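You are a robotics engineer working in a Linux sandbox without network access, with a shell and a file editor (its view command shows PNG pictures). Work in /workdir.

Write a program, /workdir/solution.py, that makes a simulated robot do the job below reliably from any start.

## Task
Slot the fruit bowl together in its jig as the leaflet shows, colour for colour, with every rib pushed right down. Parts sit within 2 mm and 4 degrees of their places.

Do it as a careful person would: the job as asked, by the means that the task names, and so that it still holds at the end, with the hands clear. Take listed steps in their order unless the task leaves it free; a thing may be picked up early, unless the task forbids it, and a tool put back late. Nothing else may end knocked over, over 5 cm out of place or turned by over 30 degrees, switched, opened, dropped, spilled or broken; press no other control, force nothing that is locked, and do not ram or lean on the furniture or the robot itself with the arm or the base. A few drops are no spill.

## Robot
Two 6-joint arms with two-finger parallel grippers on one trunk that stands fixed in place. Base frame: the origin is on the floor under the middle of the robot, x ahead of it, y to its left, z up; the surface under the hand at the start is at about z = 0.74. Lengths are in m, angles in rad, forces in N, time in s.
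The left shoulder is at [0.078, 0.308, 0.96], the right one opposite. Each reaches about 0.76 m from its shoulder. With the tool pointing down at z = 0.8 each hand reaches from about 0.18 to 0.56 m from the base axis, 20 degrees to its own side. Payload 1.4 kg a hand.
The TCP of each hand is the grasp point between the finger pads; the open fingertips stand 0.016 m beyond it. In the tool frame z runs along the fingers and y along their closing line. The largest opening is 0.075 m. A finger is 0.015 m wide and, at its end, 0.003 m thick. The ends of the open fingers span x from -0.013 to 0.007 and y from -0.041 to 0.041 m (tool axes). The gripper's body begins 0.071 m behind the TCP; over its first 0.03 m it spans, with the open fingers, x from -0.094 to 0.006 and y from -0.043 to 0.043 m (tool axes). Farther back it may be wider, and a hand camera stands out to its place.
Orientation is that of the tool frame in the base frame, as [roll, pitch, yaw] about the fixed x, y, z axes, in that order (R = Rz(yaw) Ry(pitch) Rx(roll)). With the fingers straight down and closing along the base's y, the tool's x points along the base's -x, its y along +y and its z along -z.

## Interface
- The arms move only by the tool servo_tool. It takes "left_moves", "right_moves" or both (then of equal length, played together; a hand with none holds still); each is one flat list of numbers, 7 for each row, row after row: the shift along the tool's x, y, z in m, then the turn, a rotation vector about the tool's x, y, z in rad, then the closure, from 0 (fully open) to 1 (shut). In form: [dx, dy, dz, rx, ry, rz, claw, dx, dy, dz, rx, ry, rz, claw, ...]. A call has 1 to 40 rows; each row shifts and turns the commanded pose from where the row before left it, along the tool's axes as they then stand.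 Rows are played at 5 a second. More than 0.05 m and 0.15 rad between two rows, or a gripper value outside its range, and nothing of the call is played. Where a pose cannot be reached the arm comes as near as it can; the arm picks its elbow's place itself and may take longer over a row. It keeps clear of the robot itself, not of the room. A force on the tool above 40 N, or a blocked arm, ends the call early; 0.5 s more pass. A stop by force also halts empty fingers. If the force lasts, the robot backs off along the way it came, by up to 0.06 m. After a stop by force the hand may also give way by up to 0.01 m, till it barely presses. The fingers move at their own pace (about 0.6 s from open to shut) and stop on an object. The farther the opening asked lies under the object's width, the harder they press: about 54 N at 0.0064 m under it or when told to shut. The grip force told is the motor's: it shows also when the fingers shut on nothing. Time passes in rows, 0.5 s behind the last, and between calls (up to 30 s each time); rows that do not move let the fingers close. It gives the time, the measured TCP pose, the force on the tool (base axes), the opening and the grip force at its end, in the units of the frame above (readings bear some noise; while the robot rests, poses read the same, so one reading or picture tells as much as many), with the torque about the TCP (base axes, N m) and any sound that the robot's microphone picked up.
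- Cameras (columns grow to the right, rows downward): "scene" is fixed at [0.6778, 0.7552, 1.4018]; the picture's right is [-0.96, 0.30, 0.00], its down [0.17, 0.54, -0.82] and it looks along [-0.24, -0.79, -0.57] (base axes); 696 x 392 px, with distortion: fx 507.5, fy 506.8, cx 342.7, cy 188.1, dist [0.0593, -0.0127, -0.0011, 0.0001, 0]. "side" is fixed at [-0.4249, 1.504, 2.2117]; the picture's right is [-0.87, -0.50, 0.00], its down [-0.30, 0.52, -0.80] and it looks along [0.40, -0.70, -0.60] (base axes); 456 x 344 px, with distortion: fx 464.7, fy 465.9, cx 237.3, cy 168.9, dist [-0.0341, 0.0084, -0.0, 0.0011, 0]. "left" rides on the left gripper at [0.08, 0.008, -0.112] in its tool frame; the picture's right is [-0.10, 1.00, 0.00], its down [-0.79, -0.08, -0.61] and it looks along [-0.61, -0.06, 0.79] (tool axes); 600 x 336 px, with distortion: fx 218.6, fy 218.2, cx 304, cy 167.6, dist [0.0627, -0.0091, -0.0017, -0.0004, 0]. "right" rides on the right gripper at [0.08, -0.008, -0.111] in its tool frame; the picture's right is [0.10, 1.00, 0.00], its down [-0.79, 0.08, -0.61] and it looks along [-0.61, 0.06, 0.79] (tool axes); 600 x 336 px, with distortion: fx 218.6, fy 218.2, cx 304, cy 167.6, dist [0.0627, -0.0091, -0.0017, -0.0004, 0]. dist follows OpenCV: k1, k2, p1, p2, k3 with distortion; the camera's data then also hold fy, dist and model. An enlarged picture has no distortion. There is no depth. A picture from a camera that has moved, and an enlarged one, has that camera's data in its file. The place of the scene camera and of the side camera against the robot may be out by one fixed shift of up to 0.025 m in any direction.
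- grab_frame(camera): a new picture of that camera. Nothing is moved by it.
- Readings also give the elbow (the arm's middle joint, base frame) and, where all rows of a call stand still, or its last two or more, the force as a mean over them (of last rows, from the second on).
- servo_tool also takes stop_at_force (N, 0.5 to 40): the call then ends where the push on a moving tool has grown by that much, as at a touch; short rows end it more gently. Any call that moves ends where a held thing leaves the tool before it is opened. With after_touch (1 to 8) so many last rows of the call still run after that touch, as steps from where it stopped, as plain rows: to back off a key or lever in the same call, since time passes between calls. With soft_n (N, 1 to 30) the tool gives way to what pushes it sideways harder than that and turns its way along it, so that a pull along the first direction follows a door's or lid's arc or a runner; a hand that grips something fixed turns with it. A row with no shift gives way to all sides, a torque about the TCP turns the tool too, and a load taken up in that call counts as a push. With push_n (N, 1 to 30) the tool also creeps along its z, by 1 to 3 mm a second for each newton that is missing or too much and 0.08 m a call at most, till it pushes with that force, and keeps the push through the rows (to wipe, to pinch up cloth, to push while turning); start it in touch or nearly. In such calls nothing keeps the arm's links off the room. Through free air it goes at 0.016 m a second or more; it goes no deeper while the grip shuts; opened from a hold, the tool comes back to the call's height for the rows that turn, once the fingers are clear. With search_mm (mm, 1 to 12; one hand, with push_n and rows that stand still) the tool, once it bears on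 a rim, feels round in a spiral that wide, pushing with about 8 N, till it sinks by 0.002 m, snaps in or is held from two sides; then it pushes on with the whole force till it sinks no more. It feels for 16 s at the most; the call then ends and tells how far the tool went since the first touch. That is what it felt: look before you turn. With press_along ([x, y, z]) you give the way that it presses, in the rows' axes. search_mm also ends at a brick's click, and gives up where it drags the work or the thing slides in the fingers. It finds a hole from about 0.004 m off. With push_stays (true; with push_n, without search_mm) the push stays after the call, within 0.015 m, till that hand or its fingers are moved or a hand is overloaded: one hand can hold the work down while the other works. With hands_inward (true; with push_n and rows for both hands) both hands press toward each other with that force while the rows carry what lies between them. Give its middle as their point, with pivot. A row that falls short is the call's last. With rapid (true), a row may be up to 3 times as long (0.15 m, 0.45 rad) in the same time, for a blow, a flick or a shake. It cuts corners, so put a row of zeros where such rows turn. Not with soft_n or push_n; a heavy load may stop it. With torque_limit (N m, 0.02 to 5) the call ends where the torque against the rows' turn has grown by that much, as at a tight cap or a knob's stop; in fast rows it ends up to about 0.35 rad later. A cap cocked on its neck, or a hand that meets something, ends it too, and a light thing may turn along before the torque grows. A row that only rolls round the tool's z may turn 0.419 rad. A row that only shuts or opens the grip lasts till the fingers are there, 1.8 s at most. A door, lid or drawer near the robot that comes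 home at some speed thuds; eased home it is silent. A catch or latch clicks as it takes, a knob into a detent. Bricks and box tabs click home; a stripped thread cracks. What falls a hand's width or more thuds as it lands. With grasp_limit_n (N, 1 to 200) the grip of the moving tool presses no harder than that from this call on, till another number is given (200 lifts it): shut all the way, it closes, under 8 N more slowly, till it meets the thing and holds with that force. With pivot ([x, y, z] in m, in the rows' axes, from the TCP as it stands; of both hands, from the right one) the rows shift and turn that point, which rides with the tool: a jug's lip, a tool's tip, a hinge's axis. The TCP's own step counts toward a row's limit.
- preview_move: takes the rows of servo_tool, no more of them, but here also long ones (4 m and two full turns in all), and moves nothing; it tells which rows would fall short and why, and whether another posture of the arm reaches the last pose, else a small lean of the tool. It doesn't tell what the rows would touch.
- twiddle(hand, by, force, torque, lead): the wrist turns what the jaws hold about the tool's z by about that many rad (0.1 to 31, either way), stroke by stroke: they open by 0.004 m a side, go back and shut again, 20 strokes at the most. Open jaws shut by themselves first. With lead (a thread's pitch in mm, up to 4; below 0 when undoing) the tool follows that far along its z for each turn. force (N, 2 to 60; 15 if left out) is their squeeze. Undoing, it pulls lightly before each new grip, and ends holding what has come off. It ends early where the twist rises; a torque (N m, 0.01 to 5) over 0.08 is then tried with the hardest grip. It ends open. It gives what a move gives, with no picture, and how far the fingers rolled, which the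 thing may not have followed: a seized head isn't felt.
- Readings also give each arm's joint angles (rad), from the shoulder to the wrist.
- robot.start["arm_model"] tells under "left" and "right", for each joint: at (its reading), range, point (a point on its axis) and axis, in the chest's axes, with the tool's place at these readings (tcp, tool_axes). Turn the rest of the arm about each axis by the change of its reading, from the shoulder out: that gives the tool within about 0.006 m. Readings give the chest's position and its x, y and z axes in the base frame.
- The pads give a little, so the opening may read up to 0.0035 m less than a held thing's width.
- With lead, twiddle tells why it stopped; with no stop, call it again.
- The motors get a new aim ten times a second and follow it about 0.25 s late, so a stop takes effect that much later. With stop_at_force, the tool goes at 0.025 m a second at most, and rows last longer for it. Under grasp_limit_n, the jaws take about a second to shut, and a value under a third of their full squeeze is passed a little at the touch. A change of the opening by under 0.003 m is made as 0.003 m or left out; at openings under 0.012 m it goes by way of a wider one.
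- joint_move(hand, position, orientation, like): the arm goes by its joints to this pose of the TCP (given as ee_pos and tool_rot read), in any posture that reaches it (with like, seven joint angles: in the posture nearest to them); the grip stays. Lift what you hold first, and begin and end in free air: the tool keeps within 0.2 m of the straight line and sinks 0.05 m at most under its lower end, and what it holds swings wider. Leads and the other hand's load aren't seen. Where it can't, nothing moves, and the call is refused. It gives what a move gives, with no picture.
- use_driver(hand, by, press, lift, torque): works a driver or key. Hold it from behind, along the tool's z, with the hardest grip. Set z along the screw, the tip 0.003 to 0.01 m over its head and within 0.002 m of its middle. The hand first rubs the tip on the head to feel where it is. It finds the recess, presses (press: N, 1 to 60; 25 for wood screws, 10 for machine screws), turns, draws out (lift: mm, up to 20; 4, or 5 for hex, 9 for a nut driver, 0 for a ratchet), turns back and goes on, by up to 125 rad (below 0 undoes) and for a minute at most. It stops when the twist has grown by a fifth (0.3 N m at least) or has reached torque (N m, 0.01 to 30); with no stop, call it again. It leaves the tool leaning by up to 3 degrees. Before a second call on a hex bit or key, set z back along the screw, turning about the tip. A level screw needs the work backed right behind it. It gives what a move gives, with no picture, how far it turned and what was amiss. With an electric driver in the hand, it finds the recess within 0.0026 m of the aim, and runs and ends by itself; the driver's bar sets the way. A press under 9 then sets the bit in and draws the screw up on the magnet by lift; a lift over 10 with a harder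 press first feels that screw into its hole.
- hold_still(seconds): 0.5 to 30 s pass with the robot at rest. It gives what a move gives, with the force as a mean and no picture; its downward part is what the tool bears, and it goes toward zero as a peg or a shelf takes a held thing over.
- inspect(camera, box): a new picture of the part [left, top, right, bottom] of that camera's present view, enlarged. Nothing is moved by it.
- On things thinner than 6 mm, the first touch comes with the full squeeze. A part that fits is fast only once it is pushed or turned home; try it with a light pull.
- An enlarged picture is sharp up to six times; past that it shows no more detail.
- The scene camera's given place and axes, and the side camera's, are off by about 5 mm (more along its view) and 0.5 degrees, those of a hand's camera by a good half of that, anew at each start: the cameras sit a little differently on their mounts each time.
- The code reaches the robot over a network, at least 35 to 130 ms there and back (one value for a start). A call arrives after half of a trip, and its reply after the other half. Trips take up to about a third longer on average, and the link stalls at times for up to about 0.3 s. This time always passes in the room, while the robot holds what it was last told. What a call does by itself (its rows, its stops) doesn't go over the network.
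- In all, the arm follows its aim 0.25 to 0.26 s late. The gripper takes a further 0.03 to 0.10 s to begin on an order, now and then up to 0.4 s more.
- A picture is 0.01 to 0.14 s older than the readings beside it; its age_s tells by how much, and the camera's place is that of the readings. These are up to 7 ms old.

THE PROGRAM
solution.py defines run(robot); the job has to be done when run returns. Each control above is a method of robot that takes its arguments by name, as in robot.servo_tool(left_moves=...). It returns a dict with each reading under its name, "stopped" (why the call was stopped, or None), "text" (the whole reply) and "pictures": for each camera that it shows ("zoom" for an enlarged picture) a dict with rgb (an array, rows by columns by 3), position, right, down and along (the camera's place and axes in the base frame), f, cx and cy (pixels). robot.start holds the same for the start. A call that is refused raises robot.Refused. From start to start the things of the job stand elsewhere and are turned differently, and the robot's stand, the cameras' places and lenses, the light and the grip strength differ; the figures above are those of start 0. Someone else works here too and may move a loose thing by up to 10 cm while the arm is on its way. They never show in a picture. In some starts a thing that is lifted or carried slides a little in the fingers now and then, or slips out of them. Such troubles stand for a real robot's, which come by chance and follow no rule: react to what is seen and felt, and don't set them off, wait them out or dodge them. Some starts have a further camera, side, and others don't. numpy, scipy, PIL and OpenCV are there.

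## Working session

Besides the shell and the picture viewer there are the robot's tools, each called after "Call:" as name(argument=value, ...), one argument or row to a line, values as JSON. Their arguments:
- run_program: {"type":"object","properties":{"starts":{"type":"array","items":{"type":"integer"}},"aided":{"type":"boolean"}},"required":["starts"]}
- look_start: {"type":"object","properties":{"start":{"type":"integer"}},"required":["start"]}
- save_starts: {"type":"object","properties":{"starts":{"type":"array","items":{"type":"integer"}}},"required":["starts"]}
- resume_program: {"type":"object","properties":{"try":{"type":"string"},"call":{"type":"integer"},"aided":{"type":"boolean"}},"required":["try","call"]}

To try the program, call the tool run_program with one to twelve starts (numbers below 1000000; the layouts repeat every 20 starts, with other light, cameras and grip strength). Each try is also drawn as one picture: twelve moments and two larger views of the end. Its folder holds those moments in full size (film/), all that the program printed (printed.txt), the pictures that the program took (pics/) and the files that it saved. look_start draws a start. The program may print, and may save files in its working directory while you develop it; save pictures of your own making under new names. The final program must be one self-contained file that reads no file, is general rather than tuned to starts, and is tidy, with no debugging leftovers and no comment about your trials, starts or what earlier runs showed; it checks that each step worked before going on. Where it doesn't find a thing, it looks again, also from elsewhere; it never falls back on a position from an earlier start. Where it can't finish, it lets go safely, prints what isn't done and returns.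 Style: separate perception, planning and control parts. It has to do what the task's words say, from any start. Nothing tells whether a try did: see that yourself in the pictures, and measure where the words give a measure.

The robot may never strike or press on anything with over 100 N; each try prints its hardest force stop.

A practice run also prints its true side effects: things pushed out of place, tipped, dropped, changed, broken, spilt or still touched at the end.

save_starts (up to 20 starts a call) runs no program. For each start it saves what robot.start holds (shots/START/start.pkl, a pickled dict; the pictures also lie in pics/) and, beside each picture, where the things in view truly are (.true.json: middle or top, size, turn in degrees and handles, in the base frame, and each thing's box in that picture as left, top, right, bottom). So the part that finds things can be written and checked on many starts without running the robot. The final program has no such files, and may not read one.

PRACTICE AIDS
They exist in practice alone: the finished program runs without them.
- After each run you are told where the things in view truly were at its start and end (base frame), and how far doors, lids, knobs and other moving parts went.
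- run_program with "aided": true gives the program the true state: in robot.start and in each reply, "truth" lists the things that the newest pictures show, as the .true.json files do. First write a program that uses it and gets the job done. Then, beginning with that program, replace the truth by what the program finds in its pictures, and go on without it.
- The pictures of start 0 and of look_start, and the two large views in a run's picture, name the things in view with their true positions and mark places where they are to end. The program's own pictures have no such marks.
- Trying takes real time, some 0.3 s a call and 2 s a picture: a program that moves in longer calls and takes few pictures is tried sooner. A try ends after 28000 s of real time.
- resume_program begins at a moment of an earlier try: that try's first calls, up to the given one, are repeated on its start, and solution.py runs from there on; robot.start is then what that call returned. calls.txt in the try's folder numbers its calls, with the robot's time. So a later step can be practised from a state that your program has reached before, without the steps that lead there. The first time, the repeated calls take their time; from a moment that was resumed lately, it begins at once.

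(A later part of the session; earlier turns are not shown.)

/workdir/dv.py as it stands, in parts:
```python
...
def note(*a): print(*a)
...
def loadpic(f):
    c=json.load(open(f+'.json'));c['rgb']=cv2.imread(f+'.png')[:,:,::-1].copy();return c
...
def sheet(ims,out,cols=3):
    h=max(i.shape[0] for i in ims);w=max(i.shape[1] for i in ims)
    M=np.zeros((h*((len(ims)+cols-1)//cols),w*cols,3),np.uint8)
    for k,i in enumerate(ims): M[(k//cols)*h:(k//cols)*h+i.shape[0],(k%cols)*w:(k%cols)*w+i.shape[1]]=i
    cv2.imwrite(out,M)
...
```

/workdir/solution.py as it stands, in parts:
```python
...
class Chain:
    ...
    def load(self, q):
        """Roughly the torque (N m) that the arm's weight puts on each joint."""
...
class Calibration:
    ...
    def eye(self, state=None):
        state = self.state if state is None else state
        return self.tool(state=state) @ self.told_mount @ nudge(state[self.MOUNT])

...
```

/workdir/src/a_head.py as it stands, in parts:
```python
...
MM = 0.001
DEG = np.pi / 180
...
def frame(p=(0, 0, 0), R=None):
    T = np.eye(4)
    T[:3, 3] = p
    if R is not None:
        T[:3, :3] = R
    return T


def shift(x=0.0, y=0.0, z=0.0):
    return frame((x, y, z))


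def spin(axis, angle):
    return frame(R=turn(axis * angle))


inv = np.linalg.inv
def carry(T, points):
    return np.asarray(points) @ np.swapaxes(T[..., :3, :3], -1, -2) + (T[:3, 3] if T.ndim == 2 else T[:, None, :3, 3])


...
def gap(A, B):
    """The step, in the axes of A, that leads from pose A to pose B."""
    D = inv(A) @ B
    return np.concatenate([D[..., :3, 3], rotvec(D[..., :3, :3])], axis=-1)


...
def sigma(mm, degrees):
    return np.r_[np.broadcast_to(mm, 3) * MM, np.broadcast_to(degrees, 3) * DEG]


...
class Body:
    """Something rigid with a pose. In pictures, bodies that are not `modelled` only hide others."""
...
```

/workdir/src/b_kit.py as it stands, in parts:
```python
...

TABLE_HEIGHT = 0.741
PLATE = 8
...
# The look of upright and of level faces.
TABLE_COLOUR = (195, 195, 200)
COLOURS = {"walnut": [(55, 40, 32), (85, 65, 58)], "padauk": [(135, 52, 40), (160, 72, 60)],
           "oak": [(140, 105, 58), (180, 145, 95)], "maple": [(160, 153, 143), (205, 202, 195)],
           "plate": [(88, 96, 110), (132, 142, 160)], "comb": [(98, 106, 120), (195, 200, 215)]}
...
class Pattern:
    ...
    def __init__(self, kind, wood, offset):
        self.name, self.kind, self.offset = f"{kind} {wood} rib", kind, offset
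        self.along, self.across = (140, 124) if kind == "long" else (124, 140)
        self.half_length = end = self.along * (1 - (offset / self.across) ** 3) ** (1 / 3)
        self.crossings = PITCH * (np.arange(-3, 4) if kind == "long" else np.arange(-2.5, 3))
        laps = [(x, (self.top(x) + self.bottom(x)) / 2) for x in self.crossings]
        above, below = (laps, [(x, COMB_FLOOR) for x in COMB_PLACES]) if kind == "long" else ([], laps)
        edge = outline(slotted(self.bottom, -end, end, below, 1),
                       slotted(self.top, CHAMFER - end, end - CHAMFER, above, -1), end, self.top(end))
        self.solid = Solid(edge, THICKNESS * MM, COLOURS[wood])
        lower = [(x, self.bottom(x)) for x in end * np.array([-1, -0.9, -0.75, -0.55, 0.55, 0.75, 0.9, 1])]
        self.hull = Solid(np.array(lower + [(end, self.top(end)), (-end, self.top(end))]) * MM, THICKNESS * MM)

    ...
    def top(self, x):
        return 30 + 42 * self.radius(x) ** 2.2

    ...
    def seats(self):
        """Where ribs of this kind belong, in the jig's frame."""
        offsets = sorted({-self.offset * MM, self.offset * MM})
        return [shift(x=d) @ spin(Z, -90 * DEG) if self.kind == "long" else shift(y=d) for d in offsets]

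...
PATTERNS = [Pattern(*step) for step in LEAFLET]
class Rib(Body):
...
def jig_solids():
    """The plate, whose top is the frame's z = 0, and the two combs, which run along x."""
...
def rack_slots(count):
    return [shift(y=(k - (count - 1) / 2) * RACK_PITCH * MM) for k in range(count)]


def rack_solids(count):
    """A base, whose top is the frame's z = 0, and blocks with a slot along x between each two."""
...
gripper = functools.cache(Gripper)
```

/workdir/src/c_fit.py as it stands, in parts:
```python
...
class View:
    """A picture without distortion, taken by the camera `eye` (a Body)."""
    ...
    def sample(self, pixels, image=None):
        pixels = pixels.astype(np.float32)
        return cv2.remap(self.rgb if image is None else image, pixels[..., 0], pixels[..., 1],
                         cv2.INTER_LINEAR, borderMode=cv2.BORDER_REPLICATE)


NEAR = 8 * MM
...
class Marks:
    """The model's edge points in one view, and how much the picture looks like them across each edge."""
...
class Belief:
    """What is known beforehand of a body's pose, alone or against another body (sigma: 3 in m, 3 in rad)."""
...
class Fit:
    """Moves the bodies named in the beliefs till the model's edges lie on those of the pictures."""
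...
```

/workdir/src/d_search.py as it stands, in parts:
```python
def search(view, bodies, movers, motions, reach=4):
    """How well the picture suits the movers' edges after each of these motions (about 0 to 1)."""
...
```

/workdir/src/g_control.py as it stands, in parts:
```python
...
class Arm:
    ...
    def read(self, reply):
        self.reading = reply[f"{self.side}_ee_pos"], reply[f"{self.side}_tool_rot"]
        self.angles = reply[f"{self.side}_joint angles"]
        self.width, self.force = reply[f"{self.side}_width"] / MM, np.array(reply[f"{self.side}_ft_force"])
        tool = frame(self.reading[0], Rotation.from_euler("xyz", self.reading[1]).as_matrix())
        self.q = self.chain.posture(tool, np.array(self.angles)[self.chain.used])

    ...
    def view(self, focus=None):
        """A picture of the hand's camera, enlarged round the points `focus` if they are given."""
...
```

View /workdir/m1.png

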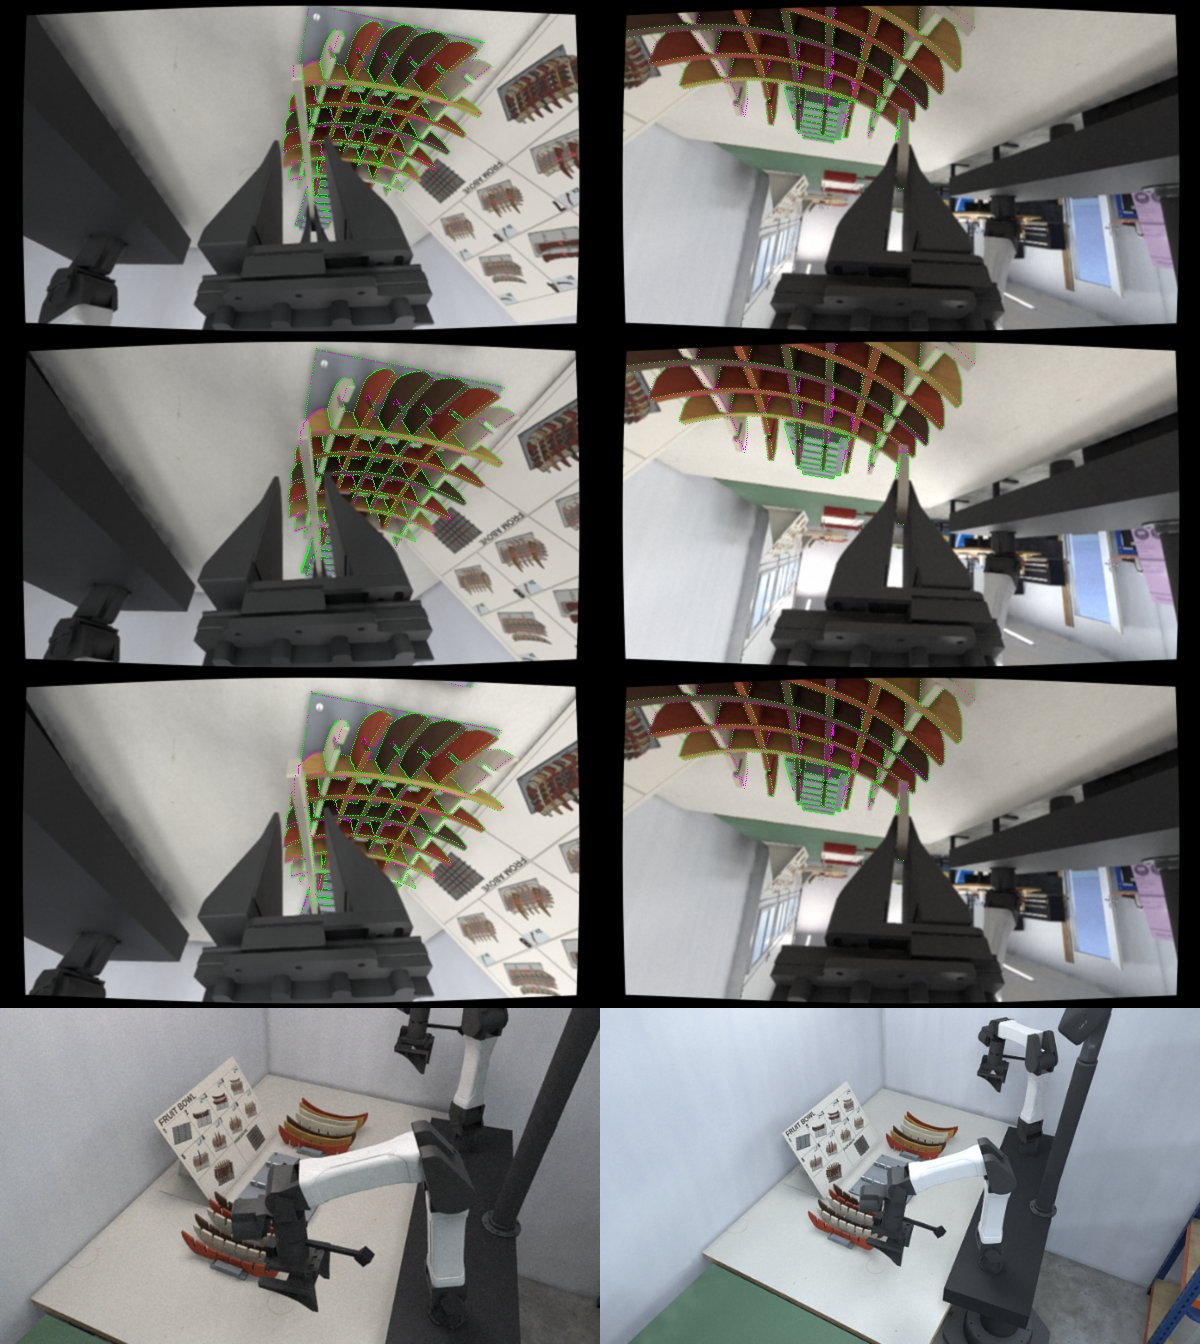

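```bash
cd /workdir && python3 - <<'E'
import cv2,numpy as np,glob,re
fs=sorted(glob.glob('runs/013_start38/look*.jpg'))[1:5]
print(fs)
a=[cv2.resize(cv2.imread(f),(600,336)) for f in fs]
cv2.imwrite('m1.png',np.vstack([np.hstack(a[:2]),np.hstack(a[2:])]))
for r in ('011_start0','013_start34','013_start38'):
    print(r)
    for l in open(f'runs/{r}/log.txt'):
        if ' grip ' in l:
            v=np.array(re.search(r'grip \[(.*?)\]',l).group(1).split(),float)
            if np.abs(v[:3]).max()>2.5 or np.abs(v[3:]).max()>1.6: print(l[:140].rstrip())
E
grep -E "first look|jig" runs/013_start{34,38,26}/log.txt | cut -c6-150
```

```text
['runs/013_start38/look0018.jpg', 'runs/013_start38/look0020.jpg', 'runs/013_start38/look0022.jpg', 'runs/013_start38/look0024.jpg']
011_start0
 202  grip [ 3.2  0.6 -0.1  0.0 -0.3 -0.3] sup [0.82, 0.48] doubt [0.3 0.3 0.2 0.4 0.2 0.1]
 491  grip [-2.9  0.8  1.3  0.7 -0.3  0.3] sup [0.55, 0.58] doubt [0.4 0.3 0.3 0.4 0.2 0.2]
 563  grip [-3.8  0.2  0.8 -0.0  0.6 -0.1] sup [0.59, 0.71] doubt [0.5 0.2 0.4 0.3 0.4 0.2]
 583  grip [-2.3  0.1 -0.8 -0.2  1.8  0.1] sup [0.47, 0.75] doubt [0.5 0.2 0.5 0.3 0.3 0.2]
013_start34
  38  grip [-1.1 -0.1 -2.7  0.1  2.3 -0.3] sup [0.52, 0.84] doubt [0.5 0.3 0.3 0.3 0.2 0.1]
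 107  grip [ 3.3  0.6 -0.0  0.1 -0.9 -0.1] sup [0.83, 0.41] doubt [0.4 0.2 0.2 0.3 0.1 0.2]
 461  grip [-3.9  0.3  0.8 -0.0 -0.2 -0.3] sup [0.63, 0.57] doubt [0.4 0.2 0.3 0.3 0.2 0.2]
 544  grip [-6.2  0.1 -3.7 -0.0  0.3 -0.3] sup [0.7, 0.68] doubt [0.5 0.2 0.4 0.3 0.3 0.2]
 605  grip [ 4.4 -0.3 -3.9  0.2 -1.0 -0.1] sup [0.72, 0.87] doubt [0.4 0.4 0.3 0.4 0.3 0.3]
013_start38
  81  grip [ 3.1  0.3  0.4  0.1 -0.7 -0.2] sup [0.8, 0.37] doubt [0.4 0.3 0.2 0.3 0.1 0.1]
 238  grip [ 3.4 -0.1  0.7 -0.3 -0.6  0.2] sup [0.56, 0.38] doubt [2.0 0.3 0.7 0.3 0.4 0.2]
 379  grip [-4.1  0.3 -0.9  1.5 -0.2  0.1] sup [0.66, 0.59] doubt [0.4 0.2 0.3 0.3 0.2 0.2]
 449  grip [ 0.5 -0.0  0.1 -0.1 -2.0 -0.2] sup [0.51, 0.66] doubt [0.4 0.2 0.3 0.3 0.4 0.3]
 501  grip [ 2.7  0.0  7.5  0.3 -3.9 -0.2] sup [0.71, 0.64] doubt [2.6 0.4 1.7 0.5 1.0 0.2]
 504  grip [ 1.8 -0.1  5.0  1.0 -2.5 -0.4] sup [0.68, 0.61] doubt [2.9 0.3 1.5 0.4 0.9 0.2]
013_start34/log.txt:   2 jig [0.2 0.3 0.3 0.3 0.3 0.8]
013_start34/log.txt:   4 first look left [0.88, 0.86, 0.6, 0.59] [ 1.6 -3.0 -5.1  1.4 -2.6 -3.5]
013_start34/log.txt:   6 first look left [0.94, 0.94, 0.61, 0.64] [-1.4  1.3 -0.8 -0.4 -0.2 -0.2]
013_start34/log.txt:   8 first look left [0.92, 0.92, 0.92, 0.53] [-0.7 -1.3  0.6  0.1 -0.1  0.3]
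013_start34/log.txt:  10 first look right [0.86, 0.85, 0.85, 0.36] [11.4 -6.7 -5.4 -0.5 -2.5 -0.6]
013_start34/log.txt:  12 first look right [0.93, 0.93, 0.57, 0.72] [ 5.7  3.1 -3.2  0.5 -0.3 -0.2]
013_start34/log.txt:  14 first look right [0.92, 0.92, 0.56, 0.92] [ 2.1  0.3 -2.8  0.1 -0.1 -0.1]
013_start38/log.txt:   2 jig [0.2 0.3 0.3 0.4 0.4 0.8]
013_start38/log.txt:   4 first look left [0.85, 0.85, 0.84, 0.59] [ 10.4  -7.1 -13.2   1.2  -0.3   0.7]
013_start38/log.txt:   6 first look left [0.93, 0.93, 0.55, 0.62] [-3.6  2.9  0.1  0.1  0.1  0.1]
013_start38/log.txt:   8 first look left [0.92, 0.92, 0.56, 0.29] [-0.5 -1.6 -1.5  0.1 -0.1  0.3]
013_start38/log.txt:  10 first look right [0.86, 0.86, 0.37, 0.55] [11.7 -2.6  9.0 -1.1  0.6  1.4]
013_start38/log.txt:  12 first look right [0.92, 0.92, 0.92, 0.63] [ 3.7  2.9 -2.1  0.2 -0.1 -0.1]
013_start38/log.txt:  14 first look right [0.91, 0.91, 0.91, 0.55] [ 1.7 -0.5 -0.4 -0.0  0.1  0.0]
013_start38/log.txt:    self.fit_rib(rib, self.jig.pose @ seat)
013_start26/log.txt:   2 jig [0.2 0.3 0.3 0.3 0.6 0.9]
013_start26/log.txt:   4 first look left [0.83, 0.86, 0.51, 0.54] [ -7.5 -12.8  -8.6  -2.4   4.0  -3.2]
013_start26/log.txt:   6 first look left [0.94, 0.94, 0.57, 0.94] [ 4.7  0.2 -1.4 -0.3 -0.3 -0.3]
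013_start26/log.txt:   8 first look left [0.92, 0.92, 0.56, 0.54] [-0.3 -0.4 -2.3  0.0  0.0  0.1]
013_start26/log.txt:  10 first look right [0.91, 0.42, 0.58, 0.91] [ 5.4 -2.5  7.8 -3.1 -0.0  2.3]
013_start26/log.txt:  12 first look right [0.95, 0.95, 0.52, 0.94] [ 3.8  1.2 -3.3 -0.2 -0.1  0.0]
013_start26/log.txt:  14 first look right [0.92, 0.92, 0.92, 0.56] [ 2.6 -1.1 -1.0 -0.0 -0.1 -0.2]
```

View /workdir/m1.png

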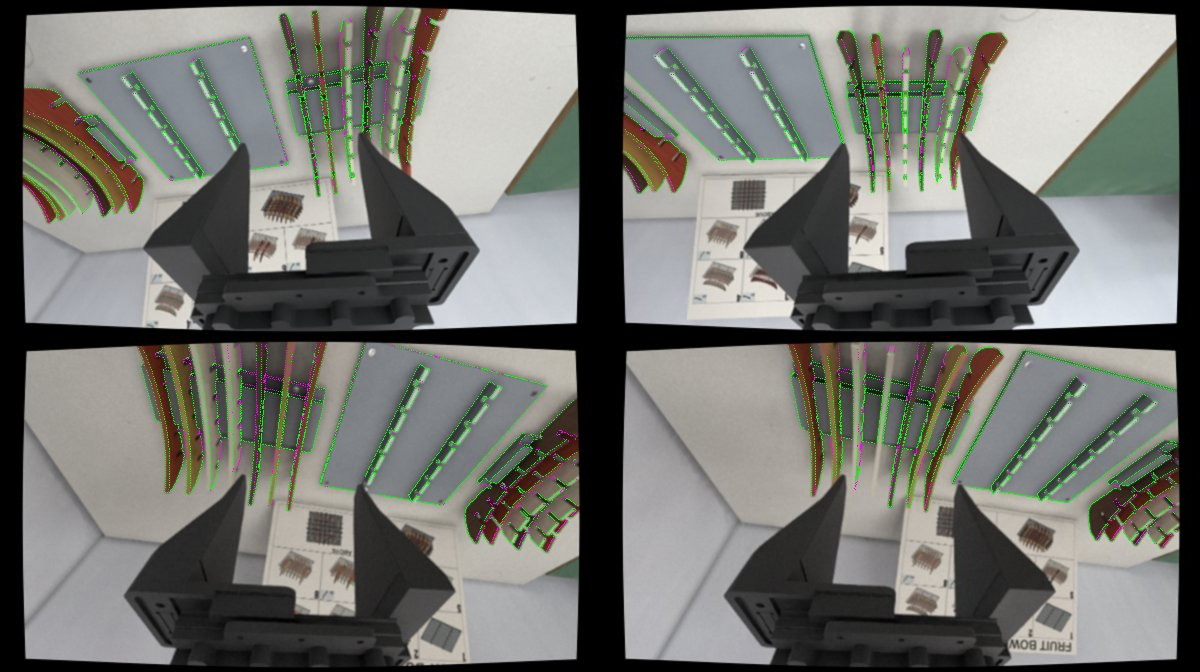

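```bash
cd /workdir && cp -r src old/src_013 && cat > src/d_search.py <<'E'
# ======================================================================================
# Perception: searching for things
# ======================================================================================

def search(view, bodies, movers, motions, reach=4):
    """How well the picture suits the movers' edges after each of these motions (about 0 to 1)."""
    marks = Marks(view, bodies, 1)
    rows = np.flatnonzero([body in movers for body in marks.bodies])
    if len(rows) < 20:
        return np.zeros(len(motions))
    rows = rows[np.linspace(0, len(rows) - 1, min(len(rows), 150)).astype(int)]
    points = np.array([carry(marks.bodies[k].pose, marks.local[k]) for k in rows])
    steps = marks.steps[rows]
    steps = steps / (0.4 * (steps ** 2).sum(1, keepdims=True))
    across = reach * marks.normals[rows]
    picture = cv2.GaussianBlur(view.rgb, (0, 0), reach / 2)
    scores = []
    for part in np.array_split(inv(view.eye.pose) @ motions, len(motions) // 4000 + 1):
        seen = carry(part, points)
        seen[..., 2] = np.maximum(seen[..., 2], NEAR)
        pixels = view.pixels(seen)
        change = view.sample(pixels + across, picture) - view.sample(pixels - across, picture)
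        inside = ((pixels > 0) & (pixels < view.size)).all(-1)
        scores.append((np.clip(np.einsum("ijk,jk->ij", change, steps), -0.5, 1) * inside).mean(1))
    return np.concatenate(scores)


def best_apart(poses, scores, count, mm, degrees):
    """The best scored poses, each differing by this much from all better ones."""
    poses, kept = poses[np.argsort(-scores)[:2000]], []
    while len(poses) and len(kept) < count:
        kept.append(poses[0])
        poses = poses[(np.abs(gap(poses[0], poses)) > sigma(mm, degrees)).any(1)]
    return kept


def steps(*ranges):
    """All pose changes made of these shifts (mm) and turns (degrees), one range for each of the six."""
    table = np.array(list(itertools.product(*map(np.atleast_1d, ranges)))) * sigma(1, 1)
    changes = np.tile(np.eye(4), (len(table), 1, 1))
    changes[:, :3, 3], changes[:, :3, :3] = table[:, :3], Rotation.from_rotvec(table[:, 3:]).as_matrix()
    return changes


def hunt(views, bodies, body, poses, spread, count=3):
    """Moves the body to where it fits best, of its present pose and these others; gives its support there."""
    scores = sum(search(view, bodies, [body], poses @ inv(body.pose)) for view in views)
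    found = []
    for body.pose in [body.pose] + best_apart(poses, scores, count, 4, 2):
        found.append((Fit(views, bodies, [Belief(body, spread)]).support(body), body.pose))
    support, body.pose = max(found, key=lambda entry: entry[0])
    note("  hunt", np.array([entry[0] for entry in found]))
    return support


def places_on_table(view, parts, middle, spans, count):
    """The likeliest poses, round `middle`, of a flat-topped thing made of bodies whose poses are in its frame."""
    shifts = steps(*(np.arange(-span, span + 1, 8) for span in spans), 0, 0, 0, 0)
    poses, scores = [], []
    for yaw in np.arange(-90, 90, 4) * DEG:
        pose = shift(*middle[:2], TABLE_HEIGHT + PLATE * MM) @ spin(Z, yaw)
        bodies = [Body(part.solids, pose @ part.pose, part.modelled) for part in parts]
        poses.append(shifts @ pose)
        scores.append(search(view, bodies, bodies, shifts))
    return best_apart(np.concatenate(poses), np.concatenate(scores), count, 20, 15)


def flat(mm, degrees):
    """The doubt about something that stands on the table."""
    return sigma((mm, mm, 0.1), (0.01, 0.01, degrees))


def find_jig(view, eye_doubt):
    """The jig as one picture shows it, its x pointing away from the robot; None if it isn't seen."""
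    told, found = view.eye.pose, []
    for pose in places_on_table(view, [Body(jig_solids())], WORK_AREA_MIDDLE, WORK_AREA_SPANS, 6):
        jig, view.eye.pose = Body(jig_solids(), pose), told
        fit = Fit([view], [jig], [Belief(jig, flat(20, 5)), Belief(view.eye, eye_doubt)], (12, 8, 5, 3))
        found.append((fit.support(jig), jig))
    view.eye.pose = told
    support, jig = max(found, key=lambda entry: entry[0])
    note("jig", np.round(sorted(entry[0] for entry in found), 2) * 100)
    return jig if support > 0.62 else None


def colour_gap(rgb, pattern):
    """How unlike the pattern's wood these colours are; about 1 is what light and camera can do."""
    ratio = np.log(np.maximum(rgb, 4) / pattern.solid.colour.mean(0))
    brightness = ratio.mean(-1, keepdims=True)
    return np.linalg.norm(np.concatenate([(ratio - brightness) / 0.12, brightness / 0.45], -1), axis=-1)


def pattern_in(view, slot, patterns):
    """Which of these ribs the colour along the upper edge says stands in the slot."""
    gaps = []
    for pattern in patterns:
        edge = [(x * MM, 0, pattern.top(x) * MM) for x in np.arange(-95, 96, 5)]
        seen = carry(inv(view.eye.pose) @ slot, edge)
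        gaps.append(np.percentile(colour_gap(view.sample(view.pixels(seen)[None])[0], pattern), 35))
    return patterns[np.argmin(gaps)]


IN_RACK = sigma((5, 0.8, 0.2), (2, 0.2, 0.5))


def find_rack(view, middle, kind, others):
    """The rack of this kind of rib near `middle`, as (support, rack, ribs in it)."""
    patterns = [pattern for pattern in PATTERNS if pattern.kind == kind]
    count = sum(len(pattern.seats()) for pattern in patterns)
    solids, slots = rack_solids(count), rack_slots(count)
    screens = [Body([patterns[1].hull], slot, modelled=False) for slot in slots]
    found = []
    for pose in places_on_table(view, [Body(solids)] + screens, middle, (160, 200), 5):
        rack = Body(solids, pose)
        Fit([view], others + [rack] + [Body(s.solids, pose @ s.pose, False) for s in screens], [Belief(rack, flat(8, 3))])
        ribs = [Rib(pattern_in(view, rack.pose @ slot, patterns), rack.pose @ slot) for slot in slots]
        fit = Fit([view], others + [rack] + ribs, [Belief(rack, flat(3, 1))] + [Belief(rib, IN_RACK, rack) for rib in ribs])
        found.append((min(fit.support(rack), fit.support(*ribs)), rack, ribs))
        note("rack", kind, np.array([fit.support(rack), fit.support(*ribs)]), rack.pose[:3, 3] / MM, [r.pattern.name.split()[1] for r in ribs], np.array([fit.support(r) for r in ribs]) * 100)
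    return max(found, key=lambda entry: entry[0])


E
sed -i 's/^TABLE_HEIGHT = 0.741/TABLE_HEIGHT = 0.741\nWORK_AREA_MIDDLE, WORK_AREA_SPANS = np.array([0.52, 0, TABLE_HEIGHT]), (240, 480)/' src/b_kit.py
cat > /tmp/rack_test.py <<'E'
exec(open('/workdir/dv.py').read())
np.set_printoptions(precision=0)
for run in sys.argv[1:]:
    st,L=pickle.load(open(f'/workdir/runs/{run}/log.pkl','rb'))
    E=[e for e in L if e['tag']=='after'][1:5]
    pics=sorted(glob.glob(f'/workdir/runs/{run}/pics/*.png'))
    pics=[p[:-4] for p in pics if not os.path.basename(p).startswith('000')][8:12]
    for e,p in zip(E,pics):
        side=p.split('_')[-1];c=loadpic(p);eye=Body(pose=e['eyes'][side]);v=View(c,eye)
        mount=frame((0.08,0.008 if side=='left' else -0.008,-0.112),np.array([[-.1,1,0],[-.79,-.08,-.61],[-.61,-.06,.79]] if side=='left' else [[.1,1,0],[-.79,.08,-.61],[-.61,.06,.79]]).T)
        hand=Body(gripper(75).solids,eye.pose@inv(mount),False);jig=Body(jig_solids(),e['jig'])
        print(run,p[-10:],[np.round(r[:3,3]/MM) for r in e['racks']])
        for kind in('long','short'):
            t=time.time();s,rack,ribs=find_rack(v,jig.pose[:3,3]+Y*(0.3 if side=='left' else -0.3),kind,[jig,hand]);print('  =>',kind,round(s,2),round(time.time()-t,1),'s')
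E
python3 /tmp/rack_test.py 013_start38 2>&1 | cut -c1-170 | grep -v "\[0\.[0-3][0-9]*, "
```

```text
013_start38 s/022_left [array([554., 236., 749.]), array([ 499., -307.,  749.])]
rack long [0. 0.] [683. 266. 749.] ['maple', 'maple', 'maple', 'maple', 'maple', 'maple'] [ 6. 13.  9. 10.  8.  6.]
rack long [0. 0.] [628. 273. 749.] ['maple', 'maple', 'maple', 'maple', 'maple', 'maple'] [11.  8. 15.  8. 14.  8.]
rack long [0. 0.] [647. 367. 749.] ['maple', 'maple', 'maple', 'maple', 'maple', 'maple'] [9. 6. 2. 1. 0. 2.]
rack long [0. 0.] [597. 202. 749.] ['maple', 'maple', 'maple', 'maple', 'maple', 'maple'] [15. 12. 17. 13. 17. 16.]
rack long [0. 0.] [575. 273. 749.] ['maple', 'maple', 'maple', 'maple', 'maple', 'maple'] [11.  5. 14. 11.  7. 10.]
  => long 0.15 1.6 s
rack short [0. 0.] [610. 318. 749.] ['maple', 'maple', 'maple', 'maple', 'maple', 'maple', 'maple'] [ 6. 11. 10.  7.  4.  1.  0.]
rack short [0. 0.] [650. 272. 749.] ['maple', 'maple', 'maple', 'maple', 'maple', 'maple', 'maple'] [ 5. 13.  9.  8. 11. 12.  9.]
rack short [0. 0.] [588. 275. 749.] ['maple', 'maple', 'maple', 'maple', 'maple', 'maple', 'maple'] [21.  9.  3. 15.  7.  7.  8.]
rack short [0. 0.] [557. 319. 749.] ['maple', 'maple', 'maple', 'maple', 'maple', 'maple', 'maple'] [10. 12.  9. 11.  6.  4.  2.]
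rack short [0. 0.] [599. 211. 749.] ['maple', 'maple', 'maple', 'maple', 'maple', 'maple', 'maple'] [11.  8. 16.  8. 16.  6.  9.]
  => short 0.12 1.5 s
013_start38 s/025_left [array([554., 236., 749.]), array([ 499., -307.,  749.])]
rack long [1. 1.] [554. 237. 749.] ['maple', 'maple', 'maple', 'walnut', 'maple', 'padauk'] [45. 45. 76. 69. 74. 81.]
rack long [0. 0.] [619. 173. 749.] ['maple', 'maple', 'maple', 'maple', 'maple', 'maple'] [15. 18. 13. 16. 15. 12.]
rack long [1. 0.] [563. 332. 749.] ['walnut', 'maple', 'padauk', 'maple', 'maple', 'maple'] [70. 74. 80.  6.  0.  0.]
rack long [0. 0.] [623. 247. 749.] ['maple', 'maple', 'maple', 'maple', 'maple', 'maple'] [22. 12. 16. 12. 10. 11.]
rack long [0. 0.] [629. 272. 749.] ['maple', 'maple', 'maple', 'maple', 'maple', 'maple'] [18. 15. 19. 15.  8. 11.]
  => long 0.67 1.7 s
rack short [0. 0.] [644. 279. 749.] ['maple', 'maple', 'maple', 'maple', 'maple', 'maple', 'maple'] [16. 11. 12. 11. 16. 10.  1.]
rack short [0. 0.] [635. 196. 749.] ['maple', 'maple', 'maple', 'maple', 'maple', 'maple', 'maple'] [12.  8. 15. 15. 14.  4.  3.]
rack short [0. 0.] [523. 220. 749.] ['maple', 'maple', 'maple', 'maple', 'maple', 'maple', 'maple'] [ 8. 11. 19.  9. 18.  8. 11.]
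rack short [0. 0.] [520. 256. 749.] ['maple', 'maple', 'maple', 'maple', 'maple', 'maple', 'maple'] [ 8. 12. 15.  9. 13. 11. 18.]
rack short [0. 0.] [535. 380. 749.] ['maple', 'maple', 'maple', 'maple', 'maple', 'maple', 'maple'] [ 5.  4.  5.  5.  2.  2. 10.]
  => short 0.14 1.6 s
013_start38 /027_right [array([554., 236., 749.]), array([ 499., -307.,  749.])]
rack long [0. 0.] [ 526. -358.  749.] ['maple', 'maple', 'maple', 'maple', 'maple', 'maple'] [6. 6. 8. 9. 7. 8.]
rack long [0. 0.] [ 649. -269.  749.] ['maple', 'maple', 'maple', 'maple', 'maple', 'maple'] [ 5. 13. 13. 15.  8.  7.]
rack long [0. 0.] [ 518. -324.  749.] ['maple', 'maple', 'maple', 'maple', 'maple', 'maple'] [ 7. 11.  7. 12. 11. 13.]
rack long [0. 0.] [ 514. -234.  749.] ['maple', 'maple', 'maple', 'maple', 'maple', 'maple'] [ 7. 10.  8. 10.  8.  9.]
rack long [1. 0.] [ 501. -291.  749.] ['maple', 'maple', 'maple', 'walnut', 'walnut', 'padauk'] [46. 48. 47. 50. 13. 53.]
  => long 0.46 1.6 s
rack short [0. 0.] [ 589. -249.  749.] ['maple', 'maple', 'maple', 'maple', 'maple', 'maple', 'maple'] [13. 17. 13.  6.  8. 16.  2.]
rack short [0. 0.] [ 623. -253.  749.] ['maple', 'maple', 'maple', 'maple', 'maple', 'maple', 'maple'] [ 8. 10. 14. 15.  6.  7. 17.]
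rack short [0. 0.] [ 668. -260.  749.] ['maple', 'maple', 'maple', 'maple', 'maple', 'maple', 'maple'] [11.  2. 10. 13. 17.  7.  6.]
rack short [0. 0.] [ 543. -260.  749.] ['maple', 'maple', 'maple', 'maple', 'maple', 'maple', 'maple'] [16.  8. 11.  9. 12.  7. 12.]
rack short [0. 0.] [ 560. -358.  749.] ['maple', 'maple', 'maple', 'maple', 'maple', 'maple', 'maple'] [ 6.  5. 11.  6.  8.  8.  7.]
  => short 0.11 1.6 s
013_start38 /030_right [array([554., 236., 749.]), array([ 499., -307.,  749.])]
rack long [0. 0.] [ 567. -291.  749.] ['maple', 'maple', 'maple', 'maple', 'maple', 'maple'] [18. 15. 10.  9. 14.  8.]
rack long [1. 0.] [ 500. -291.  749.] ['walnut', 'maple', 'maple', 'walnut', 'maple', 'maple'] [35. 49. 51. 46. 51. 45.]
rack long [0. 0.] [ 572. -242.  749.] ['maple', 'maple', 'maple', 'maple', 'maple', 'maple'] [12. 18. 15. 16. 19. 15.]
rack long [0. 0.] [ 570. -285.  749.] ['maple', 'maple', 'maple', 'maple', 'maple', 'maple'] [ 9. 18. 15. 12. 15. 18.]
rack long [0. 0.] [ 559. -370.  749.] ['maple', 'maple', 'maple', 'maple', 'maple', 'maple'] [ 9.  5.  9.  7. 11.  7.]
  => long 0.48 1.8 s
rack short [0. 0.] [ 589. -226.  749.] ['maple', 'maple', 'maple', 'maple', 'maple', 'maple', 'maple'] [12. 11.  8.  7. 18.  9. 12.]
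rack short [0. 0.] [ 531. -354.  749.] ['maple', 'maple', 'maple', 'maple', 'maple', 'maple', 'maple'] [ 9.  8. 11.  6.  9.  6.  4.]
rack short [0. 0.] [ 510. -221.  749.] ['maple', 'maple', 'maple', 'maple', 'maple', 'maple', 'maple'] [ 8. 12. 10. 12.  7. 11.  3.]
rack short [0. 0.] [ 536. -434.  749.] ['maple', 'maple', 'maple', 'maple', 'maple', 'maple', 'maple'] [11.  4.  9.  2.  3.  0.  0.]
rack short [0. 0.] [ 537. -389.  749.] ['maple', 'maple', 'maple', 'maple', 'maple', 'maple', 'maple'] [5. 2. 9. 6. 8. 5. 9.]
  => short 0.12 1.7 s
```

```bash
cd /workdir && cat > /tmp/ov.py <<'E'
exec(open('/workdir/dv.py').read())
def overviews(run):
    st,L=pickle.load(open(f'/workdir/runs/{run}/log.pkl','rb'))
    E=[e for e in L if e['tag']=='after'][1:5]
    pics=sorted(glob.glob(f'/workdir/runs/{run}/pics/*.png'))
    pics=[p[:-4] for p in pics if not os.path.basename(p).startswith('000')][8:12]
    for e,p in zip(E,pics):
        side=p.split('_')[-1];c=loadpic(p);eye=Body(pose=e['eyes'][side]);v=View(c,eye)
        R=np.array([[-.1,1,0],[-.79,-.08,-.61],[-.61,-.06,.79]] if side=='left' else [[.1,1,0],[-.79,.08,-.61],[-.61,.06,.79]]).T
        mount=frame((0.08,0.008 if side=='left' else -0.008,-0.112),Rotation.from_matrix(R).as_matrix())
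        yield side,v,Body(gripper(75).solids,eye.pose@inv(mount),False),Body(jig_solids(),e['jig']),e
PN={p.name:p for p in PATTERNS}
E
cat > /tmp/t.py <<'E'
exec(open('/tmp/ov.py').read())
np.set_printoptions(precision=0);ims=[]
for run in ('013_start38','013_start34'):
    for k,(side,v,hand,jig,e) in enumerate(overviews(run)):
        if k%2==0: continue
        ims.append(cv2.resize(v.rgb[:200,130:460,::-1].clip(0,255).astype(np.uint8),None,fx=2,fy=2,interpolation=cv2.INTER_CUBIC))
        for n,pose in e['ribs']:
            if (n.startswith('long'))!=(side=='left'): continue
            p=PN[n];edge=[(x*MM,0,p.top(x)*MM) for x in np.arange(-95,96,5)]
            px=v.pixels(carry(inv(v.eye.pose)@pose,edge));c=v.sample(px[None])[0]
            for q in px[::2]: cv2.circle(ims[-1],(int(2*(q[0]-130)+.5),int(2*q[1]+.5)),1,(0,255,0),-1)
            print(run,n,np.median(c,0),np.percentile(c,25,axis=0),np.round(np.median(colour_gap(c,p)),1))
sheet(ims,'/workdir/m1.png',2)
E
python3 /tmp/t.py
```

```text
013_start38 long walnut rib [86. 71. 63.] [79. 67. 60.] 1.1
013_start38 long padauk rib [143.  74.  63.] [125.  69.  59.] 1.9
013_start38 long maple rib [201. 194. 180.] [185. 179. 165.] 0.4
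013_start38 long walnut rib [87. 71. 64.] [79. 67. 60.] 1.1
013_start38 long maple rib [211. 204. 189.] [191. 185. 171.] 0.4
013_start38 long padauk rib [143.  79.  67.] [102.  68.  64.] 2.5
013_start38 short padauk rib [122.  62.  50.] [120.  58.  47.] 1.2
013_start38 short oak rib [143. 111.  72.] [136. 105.  67.] 0.4
013_start38 short maple rib [178. 170. 153.] [164. 157. 143.] 0.5
013_start38 short maple rib [181. 173. 157.] [168. 160. 146.] 0.4
013_start38 short walnut rib [79. 63. 54.] [75. 59. 50.] 0.6
013_start38 short oak rib [161. 127.  82.] [157. 123.  79.] 0.4
013_start38 short padauk rib [137.  71.  59.] [136.  68.  55.] 1.5
013_start34 long walnut rib [70. 60. 55.] [62. 53. 51.] 1.3
013_start34 long padauk rib [117.  62.  53.] [100.  55.  48.] 2.2
013_start34 long maple rib [162. 161. 153.] [151. 150. 144.] 0.3
013_start34 long walnut rib [68. 58. 53.] [61. 52. 48.] 1.3
013_start34 long maple rib [168. 169. 160.] [151. 151. 144.] 0.3
013_start34 long padauk rib [111.  64.  58.] [82. 56. 52.] 3.0
013_start34 short padauk rib [120.  62.  58.] [113.  56.  53.] 2.1
013_start34 short oak rib [139. 112.  80.] [129. 103.  74.] 1.3
013_start34 short maple rib [164. 162. 166.] [157. 157. 160.] 0.6
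013_start34 short maple rib [172. 170. 174.] [160. 158. 161.] 0.6
013_start34 short walnut rib [75. 63. 61.] [71. 58. 57.] 1.4
013_start34 short oak rib [154. 127.  93.] [151. 122.  88.] 1.4
013_start34 short padauk rib [133.  71.  68.] [131.  70.  65.] 2.4
```

View /workdir/m1.png

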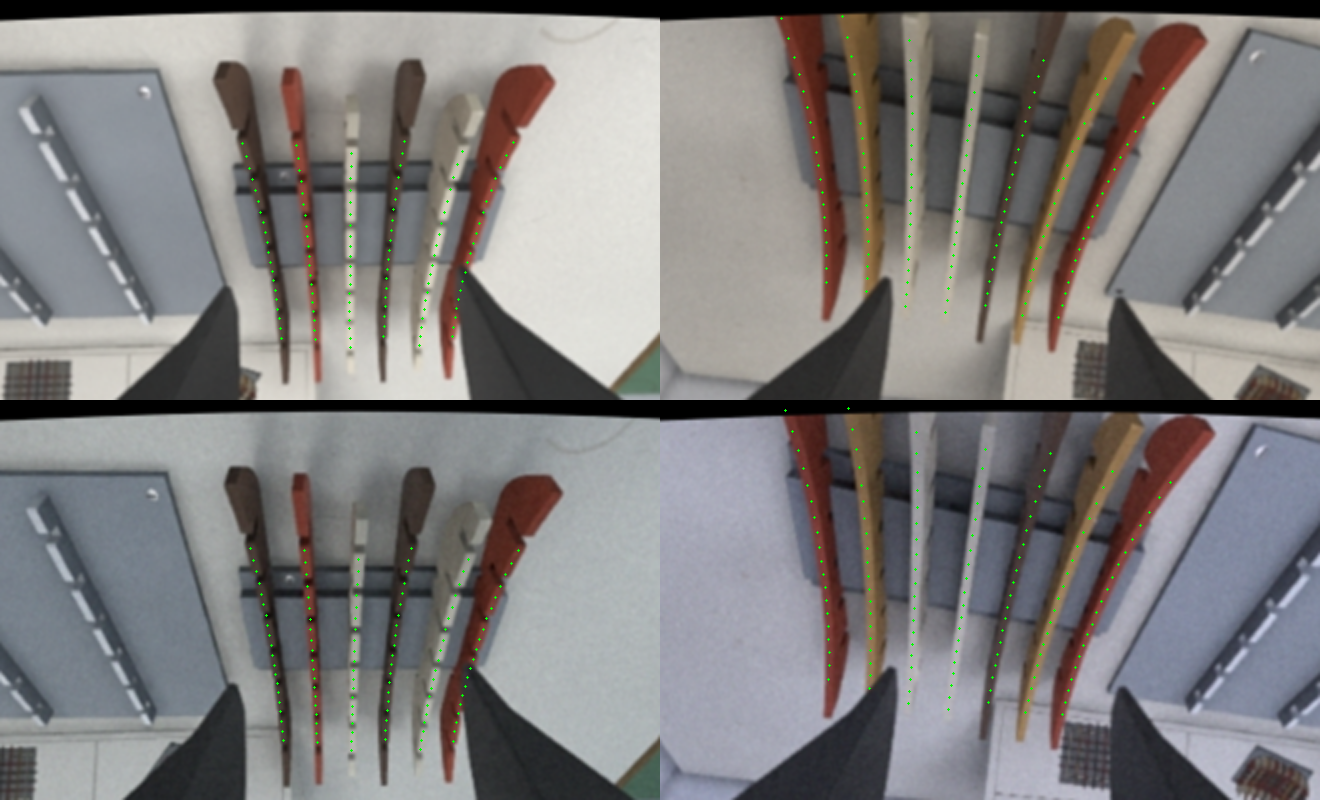

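```bash
cd /workdir && python3 - <<'E'
s=open('src/d_search.py').read()
a=s.index('def colour_gap')
s=s[:a]+'''def woods(view):
    """For each pixel, the name of the colour that it is nearest to, with the light judged by the table."""
    shades = view.rgb[view.valid]
    light = np.median(shades[shades.sum(1) > np.median(shades.sum(1))], axis=0) / TABLE_COLOUR
    palette = {name: np.mean(faces, axis=0) for name, faces in COLOURS.items()} | {"gripper": GRIPPER_COLOUR}
    ratio = np.log(np.maximum(view.rgb / light, 4)[:, :, None] / list(palette.values()))
    brightness = ratio.mean(-1, keepdims=True)
    unlike = (((ratio - brightness) / 0.12) ** 2).sum(-1) + (brightness[..., 0] / 0.35) ** 2
    return np.array(list(palette))[unlike.argmin(-1)]


def share(view, mask, poses, points):
    """For each pose, how much of these points falls on the mask."""
    mask = cv2.GaussianBlur(mask.astype(np.float32), (0, 0), 1.5)
    mask[[0, -1]] = mask[:, [0, -1]] = 0
    parts = []
    for part in np.array_split(inv(view.eye.pose) @ poses, len(poses) // 20000 + 1):
        seen = carry(part, points)
        seen[..., 2] = np.maximum(seen[..., 2], NEAR)
        parts.append(view.sample(view.pixels(seen), mask).mean(1))
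    return np.concatenate(parts)


def spine(pattern):
    """Points just under a rib's upper edge."""
    return np.array([(x, 0, pattern.top(x) - 2) for x in np.linspace(-0.95, 0.95, 25) * pattern.half_length]) * MM


IN_RACK = sigma((5, 0.8, 0.2), (2, 0.2, 0.5))


def find_rack(view, middle, kind, others):
    """The rack of this kind of rib near `middle`, as (support, rack, ribs). Its red ribs give it away."""
    patterns = [pattern for pattern in PATTERNS if pattern.kind == kind]
    count = sum(len(pattern.seats()) for pattern in patterns)
    solids, slots, colours = rack_solids(count), rack_slots(count), woods(view)
    red = next(pattern for pattern in patterns if pattern.wood == "padauk")
    poses = shift(*middle[:2], TABLE_HEIGHT + PLATE * MM) @ steps(
        range(-180, 181, 8), range(-240, 241, 8), 0, 0, 0, range(-90, 90, 3))
    candidates = []
    for pose in best_apart(poses, share(view, colours == "padauk", poses, spine(red)), 3, (90, 25, 25), 20):
        rib = Rib(red, pose)
        hunt([view], others + [rib], rib, pose @ steps(range(-40, 41, 8), range(-16, 17, 2), 0, 0, 0, range(-8, 9, 2)),
             flat(6, 2), 2)
        for slot in slots:
            rack = Body(solids, rib.pose @ inv(slot))
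            screens = [Body([red.hull], rack.pose @ other, modelled=False) for other in slots]
            fit = Fit([view], others + screens + [rack], [Belief(rack, flat(6, 1))], (8, 4))
            candidates.append((fit.support(rack), rack))
    found = []
    for _, rack in sorted(candidates, key=lambda entry: -entry[0])[:3]:
        places = rack.pose @ np.array(slots)
        shares = [share(view, colours == pattern.wood, places, spine(patterns[0])[4:-4]) for pattern in patterns]
        ribs = [Rib(patterns[k], place) for k, place in zip(np.argmax(shares, axis=0), places)]
        fit = Fit([view], others + [rack] + ribs, [Belief(rack, flat(3, 1))] + [Belief(rib, IN_RACK, rack) for rib in ribs])
        found.append((min(fit.support(rack), fit.support(*ribs)), rack, ribs))
        note("rack", kind, np.array([fit.support(rack), fit.support(*ribs)]) * 100, rack.pose[:3, 3] / MM, " ".join(r.pattern.wood for r in ribs), np.array([fit.support(r) for r in ribs]) * 100, np.max(shares, axis=0) * 100)
    return max(found, key=lambda entry: entry[0])


'''
s=s.replace('''def places_on_table(view, parts, middle, spans, count):
    """The likeliest poses, round `middle`, of a flat-topped thing made of bodies whose poses are in its frame."""
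    shifts = steps(*(np.arange(-span, span + 1, 8) for span in spans), 0, 0, 0, 0)
    poses, scores = [], []
    for yaw in np.arange(-90, 90, 4) * DEG:
        pose = shift(*middle[:2], TABLE_HEIGHT + PLATE * MM) @ spin(Z, yaw)
        bodies = [Body(part.solids, pose @ part.pose, part.modelled) for part in parts]
        poses.append(shifts @ pose)
        scores.append(search(view, bodies, bodies, shifts))
    return best_apart(np.concatenate(poses), np.concatenate(scores), count, 20, 15)


''','').replace('''    told, found = view.eye.pose, []
    for pose in places_on_table(view, [Body(jig_solids())], WORK_AREA_MIDDLE, WORK_AREA_SPANS, 6):
        jig, view.eye.pose = Body(jig_solids(), pose), told
''','''    shifts, solids = steps(range(-250, 251, 8), range(-500, 501, 8), 0, 0, 0, 0), jig_solids()
    guesses = [Body(solids, shift(*WORK_MIDDLE, TABLE_HEIGHT + PLATE * MM) @ spin(Z, yaw * DEG)) for yaw in range(-90, 90, 4)]
    poses = np.concatenate([shifts @ guess.pose for guess in guesses])
    scores = np.concatenate([search(view, [guess], [guess], shifts) for guess in guesses])
    told, found = view.eye.pose, []
    for pose in best_apart(poses, scores, 8, 20, 15):
        jig, view.eye.pose = Body(solids, pose), told
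''')
open('src/d_search.py','w').write(s)
s=open('src/b_kit.py').read()
s=s.replace('WORK_AREA_MIDDLE, WORK_AREA_SPANS = np.array([0.52, 0, TABLE_HEIGHT]), (240, 480)','WORK_MIDDLE = (0.52, 0.0)')
s=s.replace('TABLE_COLOUR = (195, 195, 200)','TABLE_COLOUR, GRIPPER_COLOUR = (195, 195, 200), (42, 42, 45)')
s=s.replace('self.name, self.kind, self.offset = f"{kind} {wood} rib", kind, offset','self.name, self.kind, self.wood, self.offset = f"{kind} {wood} rib", kind, wood, offset')
open('src/b_kit.py','w').write(s)
E
cat > /tmp/rack_test.py <<'E'
exec(open('/tmp/ov.py').read())
np.set_printoptions(precision=0);ims=[]
_n=note
def note(*a):
    if a[0]=='rack': _n('     ',*a)
for run in sys.argv[1:]:
    for side,v,hand,jig,e in overviews(run):
        print(run,side,[np.round(r[:3,3]/MM) for r in e['racks']])
        w=woods(v);im=np.zeros(w.shape+(3,),np.uint8)
        for k,c in COLOURS.items(): im[w==k]=c[1][::-1]
        ims.append(im)
        for kind in('long','short'):
            t=time.time();s,rack,ribs=find_rack(v,jig.pose[:3,3]+Y*(0.3 if side=='left' else -0.3),kind,[jig,hand]);print('  =>',kind,round(s,2),round(time.time()-t,1),'s')
sheet(ims,'/workdir/m1.png',2)
E
python3 /tmp/rack_test.py 013_start38 013_start34 2>&1 | cut -c1-190 | awk '/rack/{n++; if(n<=1)print; next}{n=0;print}'
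```

```text
013_start38 left [array([554., 236., 749.]), array([ 499., -307.,  749.])]
      rack long [20. 17.] [497. 373. 749.] maple padauk maple maple maple maple [41. 46.  2.  0.  0.  0.] [70. 63. 69. 65. 65. 65.]
  => long 0.18 1.6 s
      rack short [19. 17.] [504. 388. 749.] maple padauk maple maple maple maple maple [44. 49.  1.  0.  0.  1.  0.] [72. 68. 71. 71. 70. 69. 65.]
  => short 0.46 1.7 s
013_start38 left [array([554., 236., 749.]), array([ 499., -307.,  749.])]
      rack long [86. 76.] [554. 237. 749.] walnut padauk maple walnut maple padauk [72. 73. 73. 69. 73. 80.] [ 78.  50.  96.  76. 100.  62.]
  => long 0.76 1.5 s
      rack short [78. 63.] [555. 252. 749.] walnut padauk maple walnut maple padauk maple [66. 70. 69. 65. 64. 58.  1.] [ 77.  51.  95.  73. 100.  57.  85.]
  => short 0.63 1.8 s
013_start38 right [array([554., 236., 749.]), array([ 499., -307.,  749.])]
      rack long [31. 13.] [ 467. -481.  749.] maple maple maple maple maple padauk [ 5.  0.  0.  0.  1. 58.] [41. 61. 65. 69. 71. 74.]
  => long 0.28 1.7 s
      rack short [67. 68.] [ 499. -307.  749.] padauk oak maple maple walnut oak padauk [86. 70. 75. 62. 56. 52. 59.] [ 79.  94.  98. 100.  87.  84.  63.]
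  => short 0.67 1.8 s
013_start38 right [array([554., 236., 749.]), array([ 499., -307.,  749.])]
      rack long [25. 29.] [ 529. -197.  749.] maple walnut padauk maple maple maple [32. 32. 49. 20.  0. 15.] [ 35.  51.  66. 100.   1.  16.]
  => long 0.32 1.7 s
      rack short [49. 33.] [ 511. -180.  749.] maple walnut padauk maple maple maple maple [38. 36. 83. 22.  0. 12.  4.] [ 24.  53.  76. 100.   2.   6.  10.]
  => short 0.72 1.8 s
013_start34 left [array([550., 214., 749.]), array([ 490., -328.,  749.])]
      rack long [86. 76.] [550. 214. 749.] walnut padauk maple walnut maple padauk [68. 76. 71. 72. 71. 78.] [70. 47. 98. 62. 96. 83.]
  => long 0.76 1.6 s
      rack short [79. 57.] [552. 230. 749.] walnut padauk maple walnut maple padauk maple [63. 73. 67. 65. 59. 51.  1.] [ 69.  48.  98.  61.  98.  81. 100.]
  => short 0.57 1.7 s
013_start34 left [array([550., 214., 749.]), array([ 490., -328.,  749.])]
      rack long [84. 77.] [550. 214. 749.] walnut padauk maple walnut maple padauk [76. 74. 71. 70. 71. 81.] [ 80.  54.  94.  76. 100.  64.]
  => long 0.77 1.6 s
      rack short [77. 62.] [552. 230. 749.] walnut padauk maple walnut maple padauk maple [67. 72. 61. 64. 61. 55.  1.] [ 78.  55.  93.  73. 100.  57.  79.]
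  => short 0.62 1.7 s
013_start34 right [array([550., 214., 749.]), array([ 490., -328.,  749.])]
      rack long [23. 18.] [ 526. -163.  749.] maple maple maple maple maple maple [26. 19. 18.  2. 31.  6.] [33. 99. 13. 13.  6.  3.]
  => long 0.35 1.5 s
      rack short [74. 75.] [ 490. -328.  749.] padauk oak maple maple walnut oak padauk [88. 75. 79. 74. 61. 59. 67.] [ 80.  89.  94. 100.  86.  80.  65.]
  => short 0.74 1.7 s
013_start34 right [array([550., 214., 749.]), array([ 490., -328.,  749.])]
      rack long [29. 31.] [ 520. -219.  749.] maple walnut padauk maple maple maple [33. 35. 53. 24.  2. 17.] [ 30.  55.  76. 100.   0.  13.]
  => long 0.29 1.6 s
      rack short [56. 40.] [ 504. -202.  749.] walnut walnut padauk maple maple maple maple [61. 38. 85. 26.  2. 13.  9.] [ 29.  58.  83. 100.   0.   6.  24.]
  => short 0.74 1.7 s
```

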